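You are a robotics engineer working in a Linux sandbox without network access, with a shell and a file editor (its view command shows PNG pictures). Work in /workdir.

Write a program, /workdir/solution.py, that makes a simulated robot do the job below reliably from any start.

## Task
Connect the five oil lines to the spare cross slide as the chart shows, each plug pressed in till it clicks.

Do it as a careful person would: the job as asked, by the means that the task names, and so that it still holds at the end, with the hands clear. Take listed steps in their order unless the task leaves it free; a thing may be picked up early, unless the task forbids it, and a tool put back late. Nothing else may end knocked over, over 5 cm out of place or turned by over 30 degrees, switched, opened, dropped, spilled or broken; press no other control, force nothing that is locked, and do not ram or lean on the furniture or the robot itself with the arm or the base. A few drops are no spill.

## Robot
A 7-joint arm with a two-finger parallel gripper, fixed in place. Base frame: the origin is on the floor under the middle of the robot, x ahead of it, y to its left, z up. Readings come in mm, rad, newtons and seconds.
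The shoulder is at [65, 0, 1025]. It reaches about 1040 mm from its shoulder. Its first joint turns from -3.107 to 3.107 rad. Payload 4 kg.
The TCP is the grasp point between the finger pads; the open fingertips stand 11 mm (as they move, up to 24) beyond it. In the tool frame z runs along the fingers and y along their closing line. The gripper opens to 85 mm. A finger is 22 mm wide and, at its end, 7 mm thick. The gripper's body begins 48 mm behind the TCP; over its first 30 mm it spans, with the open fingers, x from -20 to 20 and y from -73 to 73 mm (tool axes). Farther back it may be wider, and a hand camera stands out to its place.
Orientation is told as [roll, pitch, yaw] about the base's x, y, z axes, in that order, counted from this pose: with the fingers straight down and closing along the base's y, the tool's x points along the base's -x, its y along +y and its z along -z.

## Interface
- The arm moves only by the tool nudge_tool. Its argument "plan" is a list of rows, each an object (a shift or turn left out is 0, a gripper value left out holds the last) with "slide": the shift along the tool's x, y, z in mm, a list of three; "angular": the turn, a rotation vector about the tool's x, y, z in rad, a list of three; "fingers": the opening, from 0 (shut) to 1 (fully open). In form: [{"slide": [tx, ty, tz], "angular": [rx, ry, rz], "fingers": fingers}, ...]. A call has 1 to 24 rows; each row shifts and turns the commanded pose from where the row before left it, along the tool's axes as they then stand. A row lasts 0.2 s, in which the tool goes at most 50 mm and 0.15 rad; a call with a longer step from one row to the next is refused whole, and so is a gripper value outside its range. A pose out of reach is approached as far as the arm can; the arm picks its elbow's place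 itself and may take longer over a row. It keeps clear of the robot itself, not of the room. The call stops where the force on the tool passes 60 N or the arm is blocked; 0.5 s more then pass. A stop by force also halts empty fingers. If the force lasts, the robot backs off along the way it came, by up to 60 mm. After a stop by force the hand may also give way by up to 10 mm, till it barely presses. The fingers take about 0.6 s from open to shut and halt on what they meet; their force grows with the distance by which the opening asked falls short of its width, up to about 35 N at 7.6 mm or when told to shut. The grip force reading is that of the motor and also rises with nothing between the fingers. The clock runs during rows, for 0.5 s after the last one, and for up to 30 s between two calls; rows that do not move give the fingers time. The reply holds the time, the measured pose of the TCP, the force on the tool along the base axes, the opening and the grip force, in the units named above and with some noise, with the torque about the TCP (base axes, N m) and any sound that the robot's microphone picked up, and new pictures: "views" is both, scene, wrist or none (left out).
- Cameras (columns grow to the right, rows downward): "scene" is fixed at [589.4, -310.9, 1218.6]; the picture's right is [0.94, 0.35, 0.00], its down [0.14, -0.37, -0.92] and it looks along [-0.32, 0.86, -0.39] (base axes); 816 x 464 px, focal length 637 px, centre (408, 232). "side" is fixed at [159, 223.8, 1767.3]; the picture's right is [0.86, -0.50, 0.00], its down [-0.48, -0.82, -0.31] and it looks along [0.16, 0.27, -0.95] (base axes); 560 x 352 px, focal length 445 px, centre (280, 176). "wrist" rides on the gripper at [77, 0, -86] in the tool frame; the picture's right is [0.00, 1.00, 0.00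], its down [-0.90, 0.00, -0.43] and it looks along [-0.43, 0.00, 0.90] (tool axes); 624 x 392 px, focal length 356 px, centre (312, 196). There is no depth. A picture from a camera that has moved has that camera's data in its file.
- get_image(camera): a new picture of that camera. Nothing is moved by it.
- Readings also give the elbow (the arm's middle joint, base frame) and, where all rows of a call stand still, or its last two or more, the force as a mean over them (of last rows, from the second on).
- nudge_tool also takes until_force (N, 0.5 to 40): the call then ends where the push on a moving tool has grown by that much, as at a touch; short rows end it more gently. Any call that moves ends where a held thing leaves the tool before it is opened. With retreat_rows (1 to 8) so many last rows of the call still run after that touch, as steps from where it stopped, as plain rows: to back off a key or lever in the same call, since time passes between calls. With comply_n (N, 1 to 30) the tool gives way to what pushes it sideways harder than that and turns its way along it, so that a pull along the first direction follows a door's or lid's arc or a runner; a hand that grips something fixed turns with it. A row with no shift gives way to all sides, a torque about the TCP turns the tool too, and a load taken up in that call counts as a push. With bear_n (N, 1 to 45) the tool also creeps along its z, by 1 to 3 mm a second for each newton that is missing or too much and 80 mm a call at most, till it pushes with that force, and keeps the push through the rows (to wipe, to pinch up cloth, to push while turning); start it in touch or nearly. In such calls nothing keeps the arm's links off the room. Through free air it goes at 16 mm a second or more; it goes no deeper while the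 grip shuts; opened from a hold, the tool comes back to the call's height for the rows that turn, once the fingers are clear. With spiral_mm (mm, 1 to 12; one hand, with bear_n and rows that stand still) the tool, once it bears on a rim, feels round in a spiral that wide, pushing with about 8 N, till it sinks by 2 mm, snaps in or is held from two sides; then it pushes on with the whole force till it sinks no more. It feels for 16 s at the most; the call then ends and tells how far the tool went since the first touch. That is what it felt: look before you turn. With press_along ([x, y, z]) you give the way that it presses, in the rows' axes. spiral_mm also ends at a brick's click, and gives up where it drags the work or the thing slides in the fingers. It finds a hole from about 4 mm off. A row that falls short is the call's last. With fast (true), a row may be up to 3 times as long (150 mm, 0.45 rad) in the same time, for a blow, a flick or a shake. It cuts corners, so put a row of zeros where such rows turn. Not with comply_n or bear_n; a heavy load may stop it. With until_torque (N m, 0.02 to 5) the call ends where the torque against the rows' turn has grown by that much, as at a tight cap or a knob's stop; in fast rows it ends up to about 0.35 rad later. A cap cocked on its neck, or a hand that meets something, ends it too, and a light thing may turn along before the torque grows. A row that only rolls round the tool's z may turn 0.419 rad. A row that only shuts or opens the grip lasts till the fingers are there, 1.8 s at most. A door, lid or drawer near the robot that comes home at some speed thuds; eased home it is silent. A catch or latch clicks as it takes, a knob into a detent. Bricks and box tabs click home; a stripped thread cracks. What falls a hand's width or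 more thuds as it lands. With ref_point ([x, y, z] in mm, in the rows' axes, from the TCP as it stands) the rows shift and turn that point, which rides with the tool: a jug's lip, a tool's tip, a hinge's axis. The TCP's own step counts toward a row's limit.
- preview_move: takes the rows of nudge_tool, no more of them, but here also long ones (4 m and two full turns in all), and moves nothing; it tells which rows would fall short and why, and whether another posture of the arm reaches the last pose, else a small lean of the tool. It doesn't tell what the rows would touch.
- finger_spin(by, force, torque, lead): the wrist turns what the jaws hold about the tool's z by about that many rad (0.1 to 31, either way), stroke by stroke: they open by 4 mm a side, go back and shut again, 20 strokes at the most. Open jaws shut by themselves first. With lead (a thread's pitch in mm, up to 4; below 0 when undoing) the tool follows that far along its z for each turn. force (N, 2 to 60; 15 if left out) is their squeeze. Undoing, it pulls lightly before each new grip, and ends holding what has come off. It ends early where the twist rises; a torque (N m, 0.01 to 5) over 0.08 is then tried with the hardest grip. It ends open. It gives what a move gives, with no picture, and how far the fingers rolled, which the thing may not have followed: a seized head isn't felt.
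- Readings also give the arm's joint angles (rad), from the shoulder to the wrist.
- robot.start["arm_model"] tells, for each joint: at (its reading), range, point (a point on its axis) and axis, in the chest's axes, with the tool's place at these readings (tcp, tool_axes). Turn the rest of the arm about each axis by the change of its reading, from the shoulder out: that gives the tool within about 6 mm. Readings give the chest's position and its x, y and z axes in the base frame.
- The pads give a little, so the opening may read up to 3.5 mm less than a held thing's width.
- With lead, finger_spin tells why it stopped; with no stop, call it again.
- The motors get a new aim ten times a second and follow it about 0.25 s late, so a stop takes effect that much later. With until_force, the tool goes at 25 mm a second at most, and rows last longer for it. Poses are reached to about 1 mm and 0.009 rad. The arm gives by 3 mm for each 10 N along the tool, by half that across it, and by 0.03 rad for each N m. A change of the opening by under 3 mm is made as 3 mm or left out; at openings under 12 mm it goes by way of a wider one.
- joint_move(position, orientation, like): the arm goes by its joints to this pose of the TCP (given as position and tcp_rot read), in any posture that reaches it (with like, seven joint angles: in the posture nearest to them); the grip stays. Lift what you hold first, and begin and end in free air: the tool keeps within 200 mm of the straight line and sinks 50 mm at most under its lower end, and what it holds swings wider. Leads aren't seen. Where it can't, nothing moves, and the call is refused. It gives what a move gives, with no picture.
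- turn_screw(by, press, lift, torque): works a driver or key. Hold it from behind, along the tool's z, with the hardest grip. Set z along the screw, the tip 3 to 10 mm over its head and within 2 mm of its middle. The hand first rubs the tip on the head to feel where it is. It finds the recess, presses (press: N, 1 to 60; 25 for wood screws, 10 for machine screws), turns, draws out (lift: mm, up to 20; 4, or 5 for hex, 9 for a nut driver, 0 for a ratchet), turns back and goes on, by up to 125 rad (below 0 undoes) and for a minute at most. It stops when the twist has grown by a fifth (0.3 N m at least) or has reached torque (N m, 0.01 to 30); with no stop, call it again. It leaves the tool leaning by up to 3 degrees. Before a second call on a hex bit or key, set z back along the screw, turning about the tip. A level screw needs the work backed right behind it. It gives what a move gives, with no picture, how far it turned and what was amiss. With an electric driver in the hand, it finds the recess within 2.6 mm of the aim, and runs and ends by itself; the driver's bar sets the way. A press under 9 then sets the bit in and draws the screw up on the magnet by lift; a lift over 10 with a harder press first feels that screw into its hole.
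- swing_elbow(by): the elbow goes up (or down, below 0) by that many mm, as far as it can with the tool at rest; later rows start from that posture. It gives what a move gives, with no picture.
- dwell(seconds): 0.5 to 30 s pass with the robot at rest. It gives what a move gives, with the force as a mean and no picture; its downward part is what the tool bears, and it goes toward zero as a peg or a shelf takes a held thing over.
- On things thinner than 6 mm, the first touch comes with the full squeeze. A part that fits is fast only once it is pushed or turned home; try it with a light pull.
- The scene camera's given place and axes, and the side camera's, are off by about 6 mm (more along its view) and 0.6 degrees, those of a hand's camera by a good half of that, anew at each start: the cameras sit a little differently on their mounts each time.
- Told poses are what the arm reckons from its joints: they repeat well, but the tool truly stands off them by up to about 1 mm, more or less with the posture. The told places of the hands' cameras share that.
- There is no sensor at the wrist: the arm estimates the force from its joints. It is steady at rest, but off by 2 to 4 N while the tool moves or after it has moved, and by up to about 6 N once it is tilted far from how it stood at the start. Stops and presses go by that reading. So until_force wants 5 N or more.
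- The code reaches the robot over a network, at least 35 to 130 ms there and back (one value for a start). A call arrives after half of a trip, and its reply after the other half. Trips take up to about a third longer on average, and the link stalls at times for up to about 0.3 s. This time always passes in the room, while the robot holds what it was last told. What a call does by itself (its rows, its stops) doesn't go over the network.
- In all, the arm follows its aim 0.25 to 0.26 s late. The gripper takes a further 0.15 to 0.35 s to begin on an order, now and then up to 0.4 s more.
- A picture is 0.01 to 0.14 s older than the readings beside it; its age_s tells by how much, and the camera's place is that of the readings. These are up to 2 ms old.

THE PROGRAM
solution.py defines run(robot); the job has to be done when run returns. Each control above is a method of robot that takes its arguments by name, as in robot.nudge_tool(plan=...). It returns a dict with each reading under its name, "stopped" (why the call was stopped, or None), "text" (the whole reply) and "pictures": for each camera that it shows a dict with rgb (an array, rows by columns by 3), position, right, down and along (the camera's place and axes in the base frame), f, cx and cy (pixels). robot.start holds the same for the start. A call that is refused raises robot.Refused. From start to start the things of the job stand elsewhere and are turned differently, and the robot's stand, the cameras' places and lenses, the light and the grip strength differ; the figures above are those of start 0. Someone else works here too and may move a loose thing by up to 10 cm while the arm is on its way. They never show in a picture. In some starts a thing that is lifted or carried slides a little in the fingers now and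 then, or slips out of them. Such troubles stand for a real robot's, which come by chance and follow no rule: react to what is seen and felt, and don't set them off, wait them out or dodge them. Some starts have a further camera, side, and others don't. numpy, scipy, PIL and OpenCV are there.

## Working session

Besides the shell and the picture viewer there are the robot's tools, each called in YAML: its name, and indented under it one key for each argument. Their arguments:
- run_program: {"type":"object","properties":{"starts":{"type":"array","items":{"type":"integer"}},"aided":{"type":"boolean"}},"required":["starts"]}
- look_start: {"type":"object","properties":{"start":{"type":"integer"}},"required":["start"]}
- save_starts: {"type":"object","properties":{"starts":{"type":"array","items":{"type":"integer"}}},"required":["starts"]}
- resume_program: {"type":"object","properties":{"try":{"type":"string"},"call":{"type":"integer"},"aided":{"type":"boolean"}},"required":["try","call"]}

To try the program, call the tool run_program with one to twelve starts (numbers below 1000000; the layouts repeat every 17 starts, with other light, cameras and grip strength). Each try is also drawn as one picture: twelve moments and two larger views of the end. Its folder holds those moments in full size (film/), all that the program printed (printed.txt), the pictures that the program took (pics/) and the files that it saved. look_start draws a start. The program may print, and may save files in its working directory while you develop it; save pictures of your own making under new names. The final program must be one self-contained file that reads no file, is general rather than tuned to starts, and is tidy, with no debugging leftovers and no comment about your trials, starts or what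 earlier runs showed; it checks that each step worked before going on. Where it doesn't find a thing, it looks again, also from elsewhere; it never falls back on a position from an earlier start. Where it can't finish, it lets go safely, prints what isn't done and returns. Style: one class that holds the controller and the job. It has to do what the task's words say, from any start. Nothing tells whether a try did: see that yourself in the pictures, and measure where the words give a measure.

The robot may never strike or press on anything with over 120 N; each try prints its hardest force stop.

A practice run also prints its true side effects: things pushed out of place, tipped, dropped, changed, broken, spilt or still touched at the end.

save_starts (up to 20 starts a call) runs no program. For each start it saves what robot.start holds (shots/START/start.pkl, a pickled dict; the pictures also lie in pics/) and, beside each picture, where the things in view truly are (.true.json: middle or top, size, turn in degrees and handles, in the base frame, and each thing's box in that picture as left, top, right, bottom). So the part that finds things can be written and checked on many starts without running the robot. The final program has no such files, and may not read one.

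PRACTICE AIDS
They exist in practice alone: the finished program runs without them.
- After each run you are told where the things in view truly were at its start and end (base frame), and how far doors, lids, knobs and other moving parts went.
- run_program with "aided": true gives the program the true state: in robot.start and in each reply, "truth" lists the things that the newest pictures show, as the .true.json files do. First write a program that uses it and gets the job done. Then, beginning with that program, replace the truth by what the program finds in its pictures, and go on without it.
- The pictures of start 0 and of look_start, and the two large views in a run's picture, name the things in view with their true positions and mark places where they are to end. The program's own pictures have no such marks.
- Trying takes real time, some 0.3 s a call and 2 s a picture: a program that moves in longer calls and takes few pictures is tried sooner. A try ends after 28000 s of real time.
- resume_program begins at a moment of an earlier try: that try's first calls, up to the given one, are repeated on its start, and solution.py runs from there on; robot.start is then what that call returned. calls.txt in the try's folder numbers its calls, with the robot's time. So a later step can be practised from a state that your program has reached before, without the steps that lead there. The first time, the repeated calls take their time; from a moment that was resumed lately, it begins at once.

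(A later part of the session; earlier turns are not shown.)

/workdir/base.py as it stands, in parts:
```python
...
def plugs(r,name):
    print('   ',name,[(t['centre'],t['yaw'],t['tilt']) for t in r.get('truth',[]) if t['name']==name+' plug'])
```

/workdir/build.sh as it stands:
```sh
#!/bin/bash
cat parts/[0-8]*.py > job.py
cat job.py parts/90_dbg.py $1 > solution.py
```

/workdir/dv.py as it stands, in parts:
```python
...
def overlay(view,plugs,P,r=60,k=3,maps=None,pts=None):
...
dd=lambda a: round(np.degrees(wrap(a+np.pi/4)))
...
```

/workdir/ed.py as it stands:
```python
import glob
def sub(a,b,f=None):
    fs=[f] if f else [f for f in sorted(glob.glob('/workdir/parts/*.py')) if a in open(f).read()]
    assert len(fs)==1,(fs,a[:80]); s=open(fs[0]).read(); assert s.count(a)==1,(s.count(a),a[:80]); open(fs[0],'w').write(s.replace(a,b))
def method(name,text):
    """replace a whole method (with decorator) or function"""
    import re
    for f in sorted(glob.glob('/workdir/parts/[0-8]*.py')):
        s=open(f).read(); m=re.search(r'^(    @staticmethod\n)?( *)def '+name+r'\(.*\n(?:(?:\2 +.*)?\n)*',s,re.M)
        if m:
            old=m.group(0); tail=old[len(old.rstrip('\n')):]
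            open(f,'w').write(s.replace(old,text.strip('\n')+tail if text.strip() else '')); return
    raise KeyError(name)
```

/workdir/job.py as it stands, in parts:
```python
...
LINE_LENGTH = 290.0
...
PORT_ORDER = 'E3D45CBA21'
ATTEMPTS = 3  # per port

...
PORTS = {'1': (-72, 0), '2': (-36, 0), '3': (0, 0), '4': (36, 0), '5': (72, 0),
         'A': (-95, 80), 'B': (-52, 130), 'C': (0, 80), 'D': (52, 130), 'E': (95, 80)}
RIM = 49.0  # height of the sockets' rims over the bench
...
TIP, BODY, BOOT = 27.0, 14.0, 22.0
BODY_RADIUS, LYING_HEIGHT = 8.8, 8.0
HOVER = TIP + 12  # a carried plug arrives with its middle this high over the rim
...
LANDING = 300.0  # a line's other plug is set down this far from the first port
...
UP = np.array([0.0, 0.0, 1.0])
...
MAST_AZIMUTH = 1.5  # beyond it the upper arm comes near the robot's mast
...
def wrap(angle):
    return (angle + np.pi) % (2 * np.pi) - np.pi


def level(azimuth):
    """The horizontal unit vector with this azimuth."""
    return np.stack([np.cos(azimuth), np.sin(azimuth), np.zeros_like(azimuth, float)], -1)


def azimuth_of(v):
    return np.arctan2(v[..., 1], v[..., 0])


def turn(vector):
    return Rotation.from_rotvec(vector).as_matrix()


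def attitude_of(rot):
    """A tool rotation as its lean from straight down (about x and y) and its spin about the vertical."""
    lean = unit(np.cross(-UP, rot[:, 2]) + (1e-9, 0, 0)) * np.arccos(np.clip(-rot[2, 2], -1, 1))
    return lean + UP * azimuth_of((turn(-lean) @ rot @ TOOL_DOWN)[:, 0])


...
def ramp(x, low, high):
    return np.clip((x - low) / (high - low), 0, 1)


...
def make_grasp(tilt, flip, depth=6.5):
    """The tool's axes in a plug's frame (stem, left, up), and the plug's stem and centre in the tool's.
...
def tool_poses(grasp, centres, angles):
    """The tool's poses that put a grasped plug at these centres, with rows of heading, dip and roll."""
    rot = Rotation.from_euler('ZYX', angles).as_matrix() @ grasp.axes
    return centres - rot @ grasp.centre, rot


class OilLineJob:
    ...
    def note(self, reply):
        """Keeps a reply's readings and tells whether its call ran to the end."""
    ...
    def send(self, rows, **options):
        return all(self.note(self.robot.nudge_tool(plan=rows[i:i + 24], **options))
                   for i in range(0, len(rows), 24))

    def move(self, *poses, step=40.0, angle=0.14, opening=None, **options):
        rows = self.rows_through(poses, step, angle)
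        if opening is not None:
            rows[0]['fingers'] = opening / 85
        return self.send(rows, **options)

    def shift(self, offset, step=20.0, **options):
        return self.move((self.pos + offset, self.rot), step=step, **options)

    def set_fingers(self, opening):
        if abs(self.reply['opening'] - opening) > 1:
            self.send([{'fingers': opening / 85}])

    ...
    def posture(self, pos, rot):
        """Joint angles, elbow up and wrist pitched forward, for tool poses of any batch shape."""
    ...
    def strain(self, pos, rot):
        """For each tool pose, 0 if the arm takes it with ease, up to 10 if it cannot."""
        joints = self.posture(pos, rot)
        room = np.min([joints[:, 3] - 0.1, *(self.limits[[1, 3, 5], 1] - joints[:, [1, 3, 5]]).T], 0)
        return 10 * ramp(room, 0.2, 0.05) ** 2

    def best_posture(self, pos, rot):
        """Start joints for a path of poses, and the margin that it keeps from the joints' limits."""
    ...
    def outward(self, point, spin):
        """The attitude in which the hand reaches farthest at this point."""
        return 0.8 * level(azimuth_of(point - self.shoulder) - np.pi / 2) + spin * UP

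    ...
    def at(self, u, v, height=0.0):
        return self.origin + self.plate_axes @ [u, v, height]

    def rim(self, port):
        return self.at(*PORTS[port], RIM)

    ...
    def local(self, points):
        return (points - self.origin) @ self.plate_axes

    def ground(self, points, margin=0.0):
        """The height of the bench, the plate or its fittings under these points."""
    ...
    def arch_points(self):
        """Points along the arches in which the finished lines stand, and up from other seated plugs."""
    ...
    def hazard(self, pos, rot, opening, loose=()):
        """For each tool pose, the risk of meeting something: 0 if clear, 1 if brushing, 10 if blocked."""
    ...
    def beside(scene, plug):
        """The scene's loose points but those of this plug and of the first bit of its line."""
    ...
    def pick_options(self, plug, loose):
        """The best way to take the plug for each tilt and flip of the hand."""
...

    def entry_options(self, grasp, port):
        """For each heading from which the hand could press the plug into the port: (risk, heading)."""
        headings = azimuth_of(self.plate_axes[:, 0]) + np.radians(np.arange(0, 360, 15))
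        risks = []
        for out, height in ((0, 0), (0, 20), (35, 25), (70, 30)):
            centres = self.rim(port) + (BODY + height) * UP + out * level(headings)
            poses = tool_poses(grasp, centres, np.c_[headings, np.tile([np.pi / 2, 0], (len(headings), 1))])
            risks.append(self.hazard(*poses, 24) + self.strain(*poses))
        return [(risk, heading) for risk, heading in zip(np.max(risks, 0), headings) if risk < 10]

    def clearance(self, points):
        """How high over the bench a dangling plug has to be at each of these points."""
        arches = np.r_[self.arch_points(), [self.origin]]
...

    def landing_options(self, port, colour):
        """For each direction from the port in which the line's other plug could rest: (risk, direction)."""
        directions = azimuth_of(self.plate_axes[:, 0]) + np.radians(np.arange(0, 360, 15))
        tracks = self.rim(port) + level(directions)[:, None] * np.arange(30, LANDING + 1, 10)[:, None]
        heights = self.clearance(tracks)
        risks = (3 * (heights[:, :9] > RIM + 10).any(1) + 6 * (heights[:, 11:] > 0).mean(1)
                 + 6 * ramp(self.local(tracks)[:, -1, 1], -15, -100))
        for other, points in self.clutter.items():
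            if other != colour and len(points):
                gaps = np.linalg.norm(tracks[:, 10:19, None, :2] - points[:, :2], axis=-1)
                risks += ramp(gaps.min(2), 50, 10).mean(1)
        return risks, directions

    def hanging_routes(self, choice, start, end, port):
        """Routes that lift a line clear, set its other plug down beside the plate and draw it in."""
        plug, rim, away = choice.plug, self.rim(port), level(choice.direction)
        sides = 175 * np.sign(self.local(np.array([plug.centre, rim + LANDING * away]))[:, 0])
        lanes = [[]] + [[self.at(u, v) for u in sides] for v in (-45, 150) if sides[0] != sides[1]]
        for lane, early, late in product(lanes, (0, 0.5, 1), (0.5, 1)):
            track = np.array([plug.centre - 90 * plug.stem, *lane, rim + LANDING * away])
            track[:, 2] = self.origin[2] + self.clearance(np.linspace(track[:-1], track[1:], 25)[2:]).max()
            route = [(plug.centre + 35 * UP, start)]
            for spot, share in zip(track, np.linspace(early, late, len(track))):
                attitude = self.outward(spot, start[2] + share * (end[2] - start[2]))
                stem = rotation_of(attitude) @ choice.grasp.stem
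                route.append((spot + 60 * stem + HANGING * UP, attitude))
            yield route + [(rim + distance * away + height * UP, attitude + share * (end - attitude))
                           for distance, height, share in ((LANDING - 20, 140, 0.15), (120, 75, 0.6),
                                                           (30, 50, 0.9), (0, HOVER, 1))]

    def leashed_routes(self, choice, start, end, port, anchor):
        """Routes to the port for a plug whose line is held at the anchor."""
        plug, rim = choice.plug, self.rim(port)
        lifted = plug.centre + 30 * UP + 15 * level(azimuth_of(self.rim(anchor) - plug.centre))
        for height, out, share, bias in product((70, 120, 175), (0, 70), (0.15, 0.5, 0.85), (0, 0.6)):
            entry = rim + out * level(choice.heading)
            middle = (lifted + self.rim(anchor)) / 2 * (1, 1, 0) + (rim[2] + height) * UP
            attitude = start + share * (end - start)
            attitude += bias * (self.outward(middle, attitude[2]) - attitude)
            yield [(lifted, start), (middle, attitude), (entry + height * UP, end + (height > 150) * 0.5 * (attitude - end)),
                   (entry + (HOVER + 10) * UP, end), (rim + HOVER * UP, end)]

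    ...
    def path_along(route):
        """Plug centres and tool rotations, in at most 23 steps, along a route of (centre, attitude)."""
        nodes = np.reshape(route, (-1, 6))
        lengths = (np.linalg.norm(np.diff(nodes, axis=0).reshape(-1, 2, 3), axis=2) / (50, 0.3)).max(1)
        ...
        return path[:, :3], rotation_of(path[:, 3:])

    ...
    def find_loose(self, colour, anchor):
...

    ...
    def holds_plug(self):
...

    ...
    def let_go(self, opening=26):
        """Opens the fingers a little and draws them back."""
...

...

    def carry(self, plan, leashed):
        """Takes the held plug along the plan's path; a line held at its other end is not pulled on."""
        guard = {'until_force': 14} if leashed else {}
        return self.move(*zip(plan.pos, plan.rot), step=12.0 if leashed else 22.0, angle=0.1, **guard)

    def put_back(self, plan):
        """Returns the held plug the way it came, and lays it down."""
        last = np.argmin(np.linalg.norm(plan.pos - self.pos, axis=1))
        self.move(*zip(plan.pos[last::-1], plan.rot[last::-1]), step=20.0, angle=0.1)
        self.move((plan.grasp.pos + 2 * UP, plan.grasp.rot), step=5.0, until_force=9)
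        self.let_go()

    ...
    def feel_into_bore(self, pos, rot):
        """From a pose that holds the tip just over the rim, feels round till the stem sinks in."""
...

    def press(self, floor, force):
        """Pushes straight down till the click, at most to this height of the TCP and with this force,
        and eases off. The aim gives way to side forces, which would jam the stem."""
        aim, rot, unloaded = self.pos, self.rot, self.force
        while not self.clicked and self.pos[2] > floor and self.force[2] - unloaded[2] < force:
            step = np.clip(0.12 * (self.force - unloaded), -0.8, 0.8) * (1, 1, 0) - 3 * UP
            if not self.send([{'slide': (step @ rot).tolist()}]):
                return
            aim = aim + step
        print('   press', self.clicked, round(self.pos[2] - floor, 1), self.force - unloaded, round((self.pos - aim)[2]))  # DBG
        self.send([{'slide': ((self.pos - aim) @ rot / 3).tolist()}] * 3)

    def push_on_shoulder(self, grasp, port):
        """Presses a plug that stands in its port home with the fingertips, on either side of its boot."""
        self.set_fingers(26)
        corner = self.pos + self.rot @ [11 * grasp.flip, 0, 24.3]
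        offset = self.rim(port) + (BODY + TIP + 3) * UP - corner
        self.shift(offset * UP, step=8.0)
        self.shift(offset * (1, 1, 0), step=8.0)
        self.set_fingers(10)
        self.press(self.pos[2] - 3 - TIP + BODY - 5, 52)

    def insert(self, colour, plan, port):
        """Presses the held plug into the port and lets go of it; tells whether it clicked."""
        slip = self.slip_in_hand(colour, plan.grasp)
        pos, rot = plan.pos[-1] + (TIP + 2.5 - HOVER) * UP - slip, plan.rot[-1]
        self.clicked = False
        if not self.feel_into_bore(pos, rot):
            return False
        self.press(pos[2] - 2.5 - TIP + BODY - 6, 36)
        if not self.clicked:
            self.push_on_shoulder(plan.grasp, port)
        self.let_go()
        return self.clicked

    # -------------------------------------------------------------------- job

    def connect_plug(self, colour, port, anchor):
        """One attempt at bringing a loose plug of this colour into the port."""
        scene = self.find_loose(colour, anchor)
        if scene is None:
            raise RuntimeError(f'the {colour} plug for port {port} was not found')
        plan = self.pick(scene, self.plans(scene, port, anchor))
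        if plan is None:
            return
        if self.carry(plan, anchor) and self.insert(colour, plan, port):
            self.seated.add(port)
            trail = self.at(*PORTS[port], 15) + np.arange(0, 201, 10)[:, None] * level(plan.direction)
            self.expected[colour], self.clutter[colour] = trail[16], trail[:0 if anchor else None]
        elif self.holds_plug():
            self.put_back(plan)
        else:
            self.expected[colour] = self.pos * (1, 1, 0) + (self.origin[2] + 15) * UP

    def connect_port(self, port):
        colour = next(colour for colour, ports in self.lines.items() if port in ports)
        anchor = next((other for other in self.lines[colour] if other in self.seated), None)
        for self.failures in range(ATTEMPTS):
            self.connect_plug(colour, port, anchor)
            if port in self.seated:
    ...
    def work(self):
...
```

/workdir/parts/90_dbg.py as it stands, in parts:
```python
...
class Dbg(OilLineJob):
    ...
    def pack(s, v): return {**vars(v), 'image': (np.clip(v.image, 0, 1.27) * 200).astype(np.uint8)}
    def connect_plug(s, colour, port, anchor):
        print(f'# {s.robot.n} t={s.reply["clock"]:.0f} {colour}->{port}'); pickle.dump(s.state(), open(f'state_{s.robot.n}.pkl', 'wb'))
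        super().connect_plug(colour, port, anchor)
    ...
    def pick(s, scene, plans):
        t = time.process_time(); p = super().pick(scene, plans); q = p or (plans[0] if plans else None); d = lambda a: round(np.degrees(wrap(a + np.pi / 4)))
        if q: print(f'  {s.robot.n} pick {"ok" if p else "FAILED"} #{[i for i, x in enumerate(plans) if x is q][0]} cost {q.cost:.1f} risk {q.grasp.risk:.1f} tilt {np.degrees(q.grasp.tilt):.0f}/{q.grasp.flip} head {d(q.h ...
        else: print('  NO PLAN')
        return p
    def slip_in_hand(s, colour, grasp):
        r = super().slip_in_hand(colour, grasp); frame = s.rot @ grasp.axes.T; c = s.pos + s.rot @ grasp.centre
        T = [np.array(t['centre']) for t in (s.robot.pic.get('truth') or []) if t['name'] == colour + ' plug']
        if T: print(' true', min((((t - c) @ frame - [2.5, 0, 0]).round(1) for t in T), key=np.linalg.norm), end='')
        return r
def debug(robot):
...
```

```bash
cd /workdir && cat > p1.py <<'E'
from ed import *
sub("room = np.min([joints[:, 3] - 0.1,","room = np.min([joints[:, 3] - 0.33,")
method('entry_options','''
    def entry_options(self, grasp, port):
        """For each heading from which the hand could press the plug into the port: (risk, heading)."""
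        headings = azimuth_of(self.plate_axes[:, 0]) + np.radians(np.arange(0, 360, 15))
        risks = []
        for out, height in ((0, 0), (0, 20), (35, 25), (70, 30)):
            centres = self.rim(port) + (BODY + height) * UP + out * level(headings)
            poses = tool_poses(grasp, centres, np.c_[headings, np.tile([np.pi / 2, 0], (len(headings), 1))])
            mast = ramp(self.posture(*poses)[:, 0], MAST_AZIMUTH - 0.3, MAST_AZIMUTH)
            risks.append(self.hazard(*poses, 24) + self.strain(*poses) + 3 * mast)
        return [(risk, heading) for risk, heading in zip(np.max(risks, 0), headings) if risk < 10]
''')
method('landing_options','''
    def landing_options(self, port, colour):
        """For each direction from the port in which the line's other plug could rest: (risk, direction)."""
        directions = azimuth_of(self.plate_axes[:, 0]) + np.radians(np.arange(0, 360, 15))
        tracks = self.at(*PORTS[port], LYING_HEIGHT) + level(directions)[:, None] * np.arange(30, LANDING + 1, 10)[:, None]
        heights = self.clearance(tracks)
        risks = (3 * (heights[:, :9] > RIM + 10).any(1) + 6 * (heights[:, 11:] > 0).mean(1)
                 + 6 * ramp(self.local(tracks)[:, -1, 1], -15, -100))
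        for step, skew in product((14, 19), (-0.25, 0.25)):
            poses = tool_poses(make_grasp(0.95, 1, 4.0), tracks[:, step], np.outer(directions + skew, [1, 0, 0]))
            risks += 0.6 * ramp(self.hazard(*poses, 30) + self.strain(*poses), 1, 6)
        for other, points in self.clutter.items():
            if other != colour and len(points):
                gaps = np.linalg.norm(tracks[:, 10:19, None, :2] - points[:, :2], axis=-1)
                risks += ramp(gaps.min(2), 50, 10).mean(1)
        return risks, directions
''')
method('leashed_routes','''
    def leashed_routes(self, choice, start, end, anchor):
        """Routes for a plug whose line is held at the anchor."""
        plug, goal = choice.plug, choice.goal
        lifted = plug.centre + 30 * UP + 15 * level(azimuth_of(self.rim(anchor) - plug.centre))
        for height, out, share, bias in product((70, 120, 175), (0, 70), (0.15, 0.5, 0.85), (0, 0.6)):
            entry = goal + out * level(choice.heading) * (1 if choice.port else -0.5)
            top = (self.origin[2] + RIM + height) * UP
            middle = (lifted + self.rim(anchor)) / 2 * (1, 1, 0) + top
            attitude = start + share * (end - start)
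            attitude += bias * (self.outward(middle, attitude[2]) - attitude)
            yield [(lifted, start), (middle, attitude),
                   (entry * (1, 1, 0) + top, end + (height > 150) * 0.5 * (attitude - end)),
                   (entry + (10 if choice.port else 40) * UP, end), (goal, end)]
''')
sub('def hanging_routes(self, choice, start, end, port):','def hanging_routes(self, choice, start, end):')
sub('plug, rim, away = choice.plug, self.rim(port), level(choice.direction)','plug, rim, away = choice.plug, self.rim(choice.port), level(choice.direction)')
method('choices','''
    def ways_in(self, picks, colour, port, anchor):
        """Combinations of plug, grasp, the hand's heading at the port and the way that the line trails."""
        entries = {}
        risks, directions = (self.landing_options(port, colour) if anchor is None else
                             (np.zeros(1), azimuth_of(self.rim(anchor) - self.rim(port))[None]))
        for plug, grasp in picks:
            key = grasp.tilt, grasp.flip
            entries[key] = entries.get(key) or self.entry_options(grasp, port)
            habit = 0.4 * abs(grasp.tilt - 0.85) + 0.2 * (grasp.flip < 0)
            for risk, heading in entries[key]:
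                trailing = risks + 1.5 * ramp(abs(wrap(directions - heading)), 1.7, 0.5)
                yield SimpleNamespace(plug=plug, grasp=grasp, port=port, goal=self.rim(port) + HOVER * UP, dip=np.pi / 2,
                                      heading=heading, direction=directions[np.argmin(trailing)],
                                      cost=grasp.risk + risk + trailing.min() + habit)

    def ways_aside(self, picks, colour, anchor):
        """Combinations of plug, grasp and a better place on the bench to lay the plug."""
        for plug, grasp in picks:
            if anchor:
                risks, headings = self.landing_options(anchor, colour)
                goals = self.at(*PORTS[anchor], LYING_HEIGHT + 1) + 185 * level(headings)
            else:
                side = np.sign(self.local(plug.centre)[0])
                goals = np.array([self.at(side * u, v, LYING_HEIGHT + 1) for u in (250, 330, 410) for v in (20, 100)])
                headings = azimuth_of(goals - plug.centre)
                risks = ramp(np.linalg.norm(goals - plug.centre, axis=1), 130, 70)
            poses = tool_poses(grasp, goals, np.outer(headings, [1, 0, 0]))
            risks = (risks + self.hazard(*poses, 30) + self.strain(*poses)
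                     + 4 * ramp(np.linalg.norm(goals - plug.centre, axis=1), 60, 25))
            for risk, goal, heading in zip(risks, goals, headings):
                yield SimpleNamespace(plug=plug, grasp=grasp, port=None, goal=goal, dip=0, heading=heading,
                                      direction=heading, cost=grasp.risk + risk + DETOUR)

    def routes(self, choice, start, end, anchor):
        """Candidate routes, as lists of the plug's centre and the hand's attitude."""
        if anchor:
            return self.leashed_routes(choice, start, end, anchor)
        if choice.port:
            return self.hanging_routes(choice, start, end)
        lift = 30 + self.clearance(np.linspace(choice.plug.centre, choice.goal, 20)).max()
        return [[(choice.plug.centre + lift * UP, start), (choice.goal + lift * UP, end), (choice.goal, end)]]
''')
method('plans','''
    def drafts(self, choice, anchor):
        """The arm's possible paths for a choice, with costs that leave out the obstacles on the way."""
        grasp = choice.grasp
        start = attitude_of(grasp.rot)
        final = attitude_of(tool_poses(grasp, 0, [choice.heading, choice.dip, 0])[1])
        spin = wrap(final[2] - start[2])
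        for spin in [spin] + [spin - 2 * np.pi * np.sign(spin)] * int(abs(spin) > 2):
            for route in self.routes(choice, start, np.array([*final[:2], start[2] + spin]), anchor):
                centres, rot = self.path_along([(choice.plug.centre, start), *route])
                pos, stems = centres - rot @ grasp.centre, rot @ grasp.stem
                joints, margin = self.best_posture(np.r_[[grasp.pos], pos], np.r_[[grasp.rot], rot])
                cost = (choice.cost + 3 * ramp(margin, 0.3, -0.2) + 0.15 * abs(spin) + self.strain(pos, rot).max()
                        + np.linalg.norm(np.diff(centres, axis=0), axis=1).sum() / 600)
                if anchor:
                    span = np.linalg.norm(centres - 55 * stems - self.rim(anchor) - 70 * UP, axis=1)
                    cost += 10 * ramp(span[1:].max() - max(span[0], LINE_LENGTH - 110), 0, 50)
                if margin > -0.3:
                    yield SimpleNamespace(**{**vars(choice), 'cost': cost}, spin=spin, pos=pos, rot=rot,
                                          tips=centres + TIP * stems, joints=joints)

    def safest(self, choices, anchor):
        """The best plan for each grasp and sense of turning. Failures make the ranking less strict."""
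        choices = sorted(choices, key=lambda choice: choice.cost)[:60]
        drafts = [draft for choice in choices for draft in self.drafts(choice, anchor)]
        best = {}
        for plan in sorted(drafts, key=lambda draft: draft.cost)[:400]:
            kind = id(plan.grasp), plan.spin > 0
            limit = best[kind].cost if kind in best else 12
            if plan.cost < limit:
                tips = plan.tips[1:-1]
                arches = np.linalg.norm(tips[:, None] - self.arch_points(), axis=2).min(initial=99)
                plan.cost += (0.7 * self.hazard(plan.pos[1:-1], plan.rot[1:-1], 19).max() + ramp(arches, 25, 5)
                              + 5 * (tips[:, 2] < self.ground(tips, 12) + 6).any())
                if plan.cost < limit:
                    best[kind] = plan
        return sorted(best.values(), key=lambda plan: plan.cost)

    def plans(self, scene, port, anchor):
        """Ways to take one of the scene's plugs to the port, or else to a better place, safest first.
        The anchor is the port that holds the line's other end, or None."""
        picks = [(plug, grasp) for plug in scene.plugs for grasp in self.pick_options(plug, self.beside(scene, plug))]
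        for _, grasp in picks:
            grasp.risk += self.random.uniform(0, min(self.failures, 2))
        plans = self.safest(self.ways_in(picks, scene.colour, port, anchor), anchor)
        if not plans or plans[0].cost > DETOUR + (1 if anchor else 4):
            plans += self.safest(self.ways_aside(picks, scene.colour, anchor), anchor)
        return sorted(plans, key=lambda plan: plan.cost)
''')
sub('''        """The best plan for each grasp and sense of turning. Failures make the ranking less strict."""''','''        """The best plan for each grasp and sense of turning."""''')
sub("ATTEMPTS = 3  # per port","ATTEMPTS = 4  # per port\nDETOUR = 4.0  # what it costs, in units of risk, to lay a plug down elsewhere first")
method('put_back','''
    def lay_down(self, pos, rot):
        self.move((pos + UP, rot), step=5.0, until_force=9)
        self.let_go()

    def put_back(self, plan):
        """Returns the held plug the way it came, and lays it down."""
        last = np.argmin(np.linalg.norm(plan.pos - self.pos, axis=1))
        self.move(*zip(plan.pos[last::-1], plan.rot[last::-1]), step=20.0, angle=0.1)
        self.lay_down(plan.grasp.pos, plan.grasp.rot)
''')
method('press','''
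    def press(self, floor, force):
        """Pushes straight down till the click, at most to this height of the TCP and with this force,
        and eases off. The aim gives way to side forces and keeps the hand from tilting under the load,
        since either would jam the stem."""
        aim, aim_rot, rot, unloaded = self.pos, self.rot, self.rot, self.force
        done = self.clicked
        while not done:
            done = self.clicked
            step = np.clip(0.15 * (self.force - unloaded), -1.2, 1.2) * (1, 1, 0) - 2 * UP
            tilt = Rotation.from_matrix(rot @ self.rot.T).as_rotvec()
            if not self.send([{'slide': (step @ aim_rot).tolist(), 'angular': (tilt @ aim_rot).tolist()}]):
                return
            aim, aim_rot = aim + step, turn(tilt) @ aim_rot
            done |= self.pos[2] < floor or self.force[2] - unloaded[2] > force
        self.probe('press', round(self.pos[2] - floor, 1), (self.force - unloaded).round())  # DBG
        back = Rotation.from_matrix(aim_rot.T @ self.rot).as_rotvec()
        self.send([{'slide': (0.3 * (self.pos - aim) @ aim_rot).tolist(), 'angular': (0.3 * back).tolist()}] * 3)
        self.probe('eased')  # DBG
''')
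method('push_on_shoulder','''
    def push_on_shoulder(self, grasp, port):
        """Presses a plug that stands in its port home with the fingertips, on either side of its boot."""
        self.set_fingers(26)
        corner = self.pos + self.rot @ [11 * grasp.flip, 0, 24.3]
        offset = self.rim(port) + (BODY + TIP) * UP - corner
        self.shift(offset * UP, step=8.0)
        self.shift(offset * (1, 1, 0), step=8.0)
        self.set_fingers(10)
        self.press(self.pos[2] - TIP + BODY - 5, 50)
''')
method('insert','''
    def insert(self, colour, plan, port):
        """Presses the held plug into the port and lets go of it; tells whether it clicked.
        A plug that does not click is drawn out and tried anew; if all fails, it stays in the hand."""
        hover, rot = plan.pos[-1], plan.rot[-1]
        if abs(self.joints[2]) > 0.2:
            self.note(self.robot.swing_elbow(by=200))
        self.clicked = False
        for _ in range(3):
            self.move((hover, rot), step=8.0)
            pos = hover + (TIP + 2.5 - HOVER) * UP - self.slip_in_hand(colour, plan.grasp)
            if not self.feel_into_bore(pos, rot):
                return False
            standing = self.pos
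            self.press(pos[2] - 2.5 - TIP + BODY - 5, 26)
            if not self.clicked:
                self.push_on_shoulder(plan.grasp, port)
            if self.clicked:
                self.let_go()
                self.probe('left')  # DBG
                return True
            self.set_fingers(28)
            self.move((np.r_[standing[:2], hover[2] + BODY + 3 - HOVER], rot), step=5.0, until_force=10)
            self.send([{'fingers': 0.0}])
            if not self.holds_plug():
                self.let_go()
                return False
            self.shift((hover - self.pos) * UP, step=5.0)
        return False
''')
method('connect_plug','''
    def connect_plug(self, colour, port, anchor):
        """One attempt at bringing a loose plug of this colour into the port, or to a better place."""
        scene = self.find_loose(colour, anchor)
        if scene is None:
            raise RuntimeError(f'the {colour} plug for port {port} was not found')
        plan = self.pick(scene, self.plans(scene, port, anchor))
        if plan is None:
            return
        arrived = self.carry(plan, anchor)
        if arrived and plan.port is None:
            self.lay_down(plan.pos[-1], plan.rot[-1])
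            self.expected[colour] = plan.goal
        elif arrived and self.insert(colour, plan, port):
            self.seated.add(port)
            trail = self.at(*PORTS[port], 15) + np.arange(0, 201, 10)[:, None] * level(plan.direction)
            self.expected[colour], self.clutter[colour] = trail[16], trail[:0 if anchor else None]
        elif self.holds_plug():
            self.put_back(plan)
        else:
            self.expected[colour] = self.pos * (1, 1, 0) + (self.origin[2] + 15) * UP
''')
method('carry','''
    def carry(self, plan, leashed):
        """Takes the held plug along the plan's path; a line held at its other end is not pulled on."""
        guard = {'until_force': 14} if leashed else {}
        poses = list(zip(plan.pos, plan.rot))[:None if plan.port else -1]
        return self.move(*poses, step=12.0 if leashed else 22.0, angle=0.1, **guard) and self.holds_plug()
''')
f='/workdir/parts/90_dbg.py'
sub("    def slip_in_hand(s,","""    def probe(s, tag, *more):
        T = [t['centre'] for t in s.robot.get_image(camera='scene').get('truth') or [] if t['name'] == s.now[0] + ' plug' and np.linalg.norm(t['centre'] - s.rim(s.now[1])) < 30] if s.robot.start.get('truth') else []
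        print(f' {tag}', *more, *(['click'] if s.clicked and tag == 'press' else []), *[f'z{t[2] - 801:.0f}' for t in T], end='\\n' if tag == 'left' else ';')
    def slip_in_hand(s,""",f)
sub("""        print(f'# {s.robot.n} t=""","""        s.now = colour, port; print(f'# {s.robot.n} t=""",f)
sub("""tilt {np.degrees(q.grasp.tilt):.0f}/""","""{"" if q.port else "ASIDE "}tilt {np.degrees(q.grasp.tilt):.0f}/""",f)
E
python3 p1.py; cat > e10.py <<'E'
def run(robot):
    J=debug(robot)
    try: J.work()
    except RuntimeError as e: print('ERR',e)
    print('SEATED',''.join(sorted(J.seated)),J.reply['clock'],J.robot.npic); print(' '*3000)
E
./build.sh e10.py; cat > t22.py <<'E'
from dv import *
def show(J,pl,n=3):
    for q in pl[:n]: print(f'   cost {q.cost:.1f} risk {q.grasp.risk:.1f} {q.port} tilt {np.degrees(q.grasp.tilt):.0f}/{q.grasp.flip} head {dd(q.heading)} trail {dd(q.direction)} spin {np.degrees(q.spin):.0f} top {q.pos[:, 2].max() - J.origin[2]:.0f}',J.local(q.goal).round())
if __name__=='__main__':
  for run,st,call,port in ((25,19,56,'3'),(25,19,270,'B'),(25,19,300,'A'),(25,19,329,'2'),(25,0,24,'E'),(25,0,188,'5')):
    J,sc,d=scene(run,call,st); t=time.time(); pl=J.plans(sc,port,d['anchor']); print(run,st,call,port,round(time.time()-t,1)); show(J,pl)
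E
python3 t22.py
```

```text
25 19 56 3 2.3
   cost 2.7 risk 1.7 3 tilt 55/1 head -60 trail 40 spin -68 top 138 [ 0.  0. 88.]
   cost 2.9 risk 1.9 3 tilt 45/1 head -60 trail 40 spin -68 top 189 [ 0.  0. 88.]
   cost 2.9 risk 1.7 3 tilt 55/1 head 165 trail 40 spin 157 top 189 [ 0.  0. 88.]
25 19 270 B 2.2
   cost 5.9 risk 0.4 B tilt 45/1 head -120 trail -165 spin 119 top 342 [-52. 130.  88.]
   cost 6.0 risk 0.4 B tilt 45/1 head -120 trail -165 spin 120 top 342 [-52. 130.  88.]
   cost 6.0 risk 0.4 B tilt 55/1 head -120 trail -165 spin 119 top 346 [-52. 130.  88.]
25 19 300 A 1.4
   cost 2.6 risk 0.4 A tilt 45/1 head -105 trail 165 spin 182 top 338 [-95.  80.  88.]
   cost 2.6 risk 0.4 A tilt 55/1 head -105 trail 165 spin 182 top 346 [-95.  80.  88.]
   cost 2.7 risk 0.4 A tilt 45/-1 head -105 trail 165 spin -178 top 300 [-95.  80.  88.]
25 19 329 2 0.5
25 0 24 E 1.3
   cost 3.5 risk 0.5 E tilt 65/1 head -60 trail 30 spin -136 top 343 [95. 80. 88.]
   cost 4.0 risk 0.5 E tilt 65/-1 head -45 trail 30 spin -121 top 348 [95. 80. 88.]
   cost 4.9 risk 0.5 E tilt 55/1 head -105 trail 15 spin 179 top 364 [95. 80. 88.]
25 0 188 5 2.1
   cost 4.8 risk 0.7 5 tilt 35/1 head -60 trail 30 spin -138 top 339 [72. -0. 88.]
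   cost 4.9 risk 0.6 5 tilt 45/1 head -60 trail 30 spin -138 top 342 [72. -0. 88.]
   cost 4.9 risk 0.7 5 tilt 35/1 head -60 trail 30 spin -138 top 339 [72. -0. 88.]
```

```bash
cd /workdir && cat > t23.py <<'E'
from dv import *
J,sc,d=scene(25,329,19); p=sc.plugs[0]
print(J.chart_stand, J.chart_stand[2]/200, J.local(p.centre), p.lying)
L=J.beside(sc,p)
for tilt in (45,55,65,75,85):
  for flip in (1,-1):
    g=make_grasp(np.radians(tilt),flip,6.3); pos,rot=tool_poses(g,p.centre,[azimuth_of(p.stem),-np.arcsin(p.stem[2]),0]); P=pos-np.array([[0],[40],[100]])*rot[:,2]; R=np.array([rot]*3)
    print(tilt,flip,J.hazard(P,R,25),J.hazard(P,R,25,L),J.strain(P,R))
r,dr=J.landing_options('A','blue'); print([(dd(a),round(x,1)) for x,a in zip(r,dr) if x<5])
ims=[overlay(v,sc.plugs,p.centre,r=140,k=1.5) for v in sc.views]
W=sum(i.width for i in ims); im=Image.new('RGB',(W,ims[0].height)); x=0
for i in ims: im.paste(i,(x,0)); x+=i.width
im.save('tmp/m1.png')
E
python3 t23.py
```

```text
[ 41.17 236.62  66.28] 0.3313962238833901 [-259.88  210.7     9.64] False
45 1 [11. 11. 11.] [11.01 11.03 11.  ] [0. 0. 0.]
45 -1 [11. 11. 11.] [12.07 11.03 11.  ] [0. 0. 0.]
55 1 [11. 11. 11.] [11. 11. 11.] [3.   0.96 0.83]
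55 -1 [11. 11. 11.] [11.36 11.   11.  ] [3.   0.96 0.83]
65 1 [11. 11. 11.] [11. 11. 11.] [10. 10. 10.]
65 -1 [11. 11. 11.] [11. 11. 11.] [10. 10. 10.]
75 1 [0.19 0.56 0.34] [0.19 0.56 0.34] [10. 10. 10.]
75 -1 [0.11 0.56 0.34] [0.11 0.56 0.34] [10. 10. 10.]
85 1 [0.12 0.   0.  ] [0.12 0.   0.  ] [10. 10. 10.]
85 -1 [0.12 0.   0.  ] [0.12 0.   0.  ] [10. 10. 10.]
[(135, np.float64(3.7)), (150, np.float64(2.5)), (165, np.float64(0.0)), (-180, np.float64(0.0)), (-165, np.float64(0.0)), (-150, np.float64(3.9))]
```

View /workdir/tmp/m1.png

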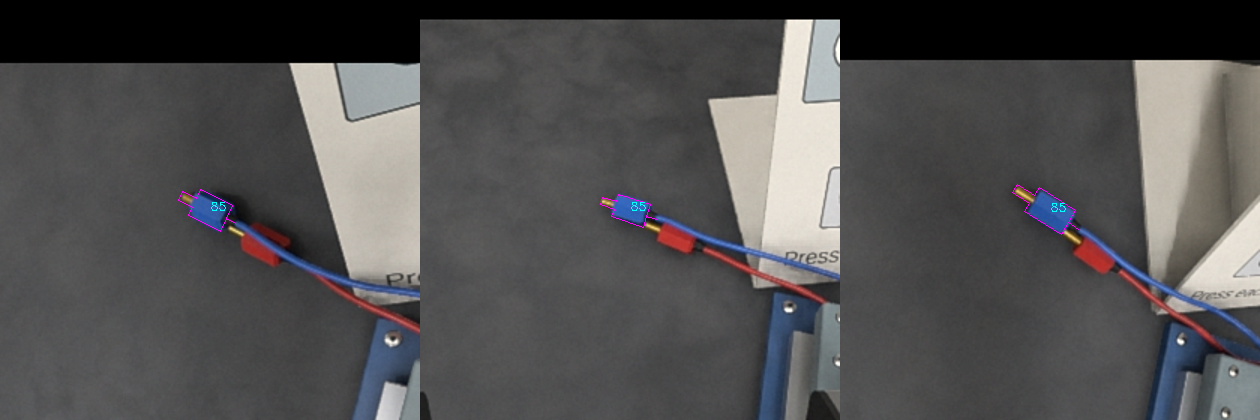

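```bash
cd /workdir && cat > p2.py <<'E'
from ed import *
sub("""                risks += ramp(gaps.min(2), 50, 10).mean(1)
        return risks, directions""","""                risks += ramp(gaps.min(2), 50, 10).mean(1)
        return 0.5 * risks + 0.25 * (np.roll(risks, 1) + np.roll(risks, -1)), directions""")
E
python3 p2.py; ./build.sh e10.py; python3 t22.py | cut -c1-100
```

```text
25 19 56 3 2.3
   cost 2.7 risk 1.7 3 tilt 55/1 head -60 trail 40 spin -68 top 138 [ 0.  0. 88.]
   cost 2.9 risk 1.9 3 tilt 45/1 head -60 trail 40 spin -68 top 189 [ 0.  0. 88.]
   cost 2.9 risk 1.7 3 tilt 55/1 head 165 trail 40 spin 157 top 189 [ 0.  0. 88.]
25 19 270 B 2.2
   cost 6.4 risk 0.4 B tilt 45/1 head -120 trail -165 spin 119 top 342 [-52. 130.  88.]
   cost 6.4 risk 0.4 B tilt 45/1 head -120 trail -165 spin 120 top 342 [-52. 130.  88.]
   cost 6.4 risk 0.4 B tilt 55/1 head -120 trail -165 spin 119 top 346 [-52. 130.  88.]
25 19 300 A 1.3
   cost 2.7 risk 0.4 A tilt 45/1 head -75 trail -180 spin -148 top 349 [-95.  80.  88.]
   cost 2.8 risk 0.4 A tilt 45/1 head -105 trail -180 spin 182 top 296 [-95.  80.  88.]
   cost 2.9 risk 0.4 A tilt 55/1 head -105 trail -180 spin 182 top 298 [-95.  80.  88.]
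25 19 329 2 0.5
25 0 24 E 1.2
   cost 3.6 risk 0.5 E tilt 65/1 head -60 trail 15 spin -136 top 343 [95. 80. 88.]
   cost 4.2 risk 0.5 E tilt 65/-1 head -45 trail 15 spin -121 top 348 [95. 80. 88.]
   cost 5.0 risk 0.5 E tilt 55/1 head -105 trail 15 spin 179 top 364 [95. 80. 88.]
25 0 188 5 2.1
   cost 4.9 risk 0.7 5 tilt 35/1 head -60 trail 15 spin -138 top 339 [72. -0. 88.]
   cost 5.0 risk 0.6 5 tilt 45/1 head -60 trail 15 spin -138 top 342 [72. -0. 88.]
   cost 5.0 risk 0.7 5 tilt 35/1 head -60 trail 15 spin -138 top 339 [72. -0. 88.]
```

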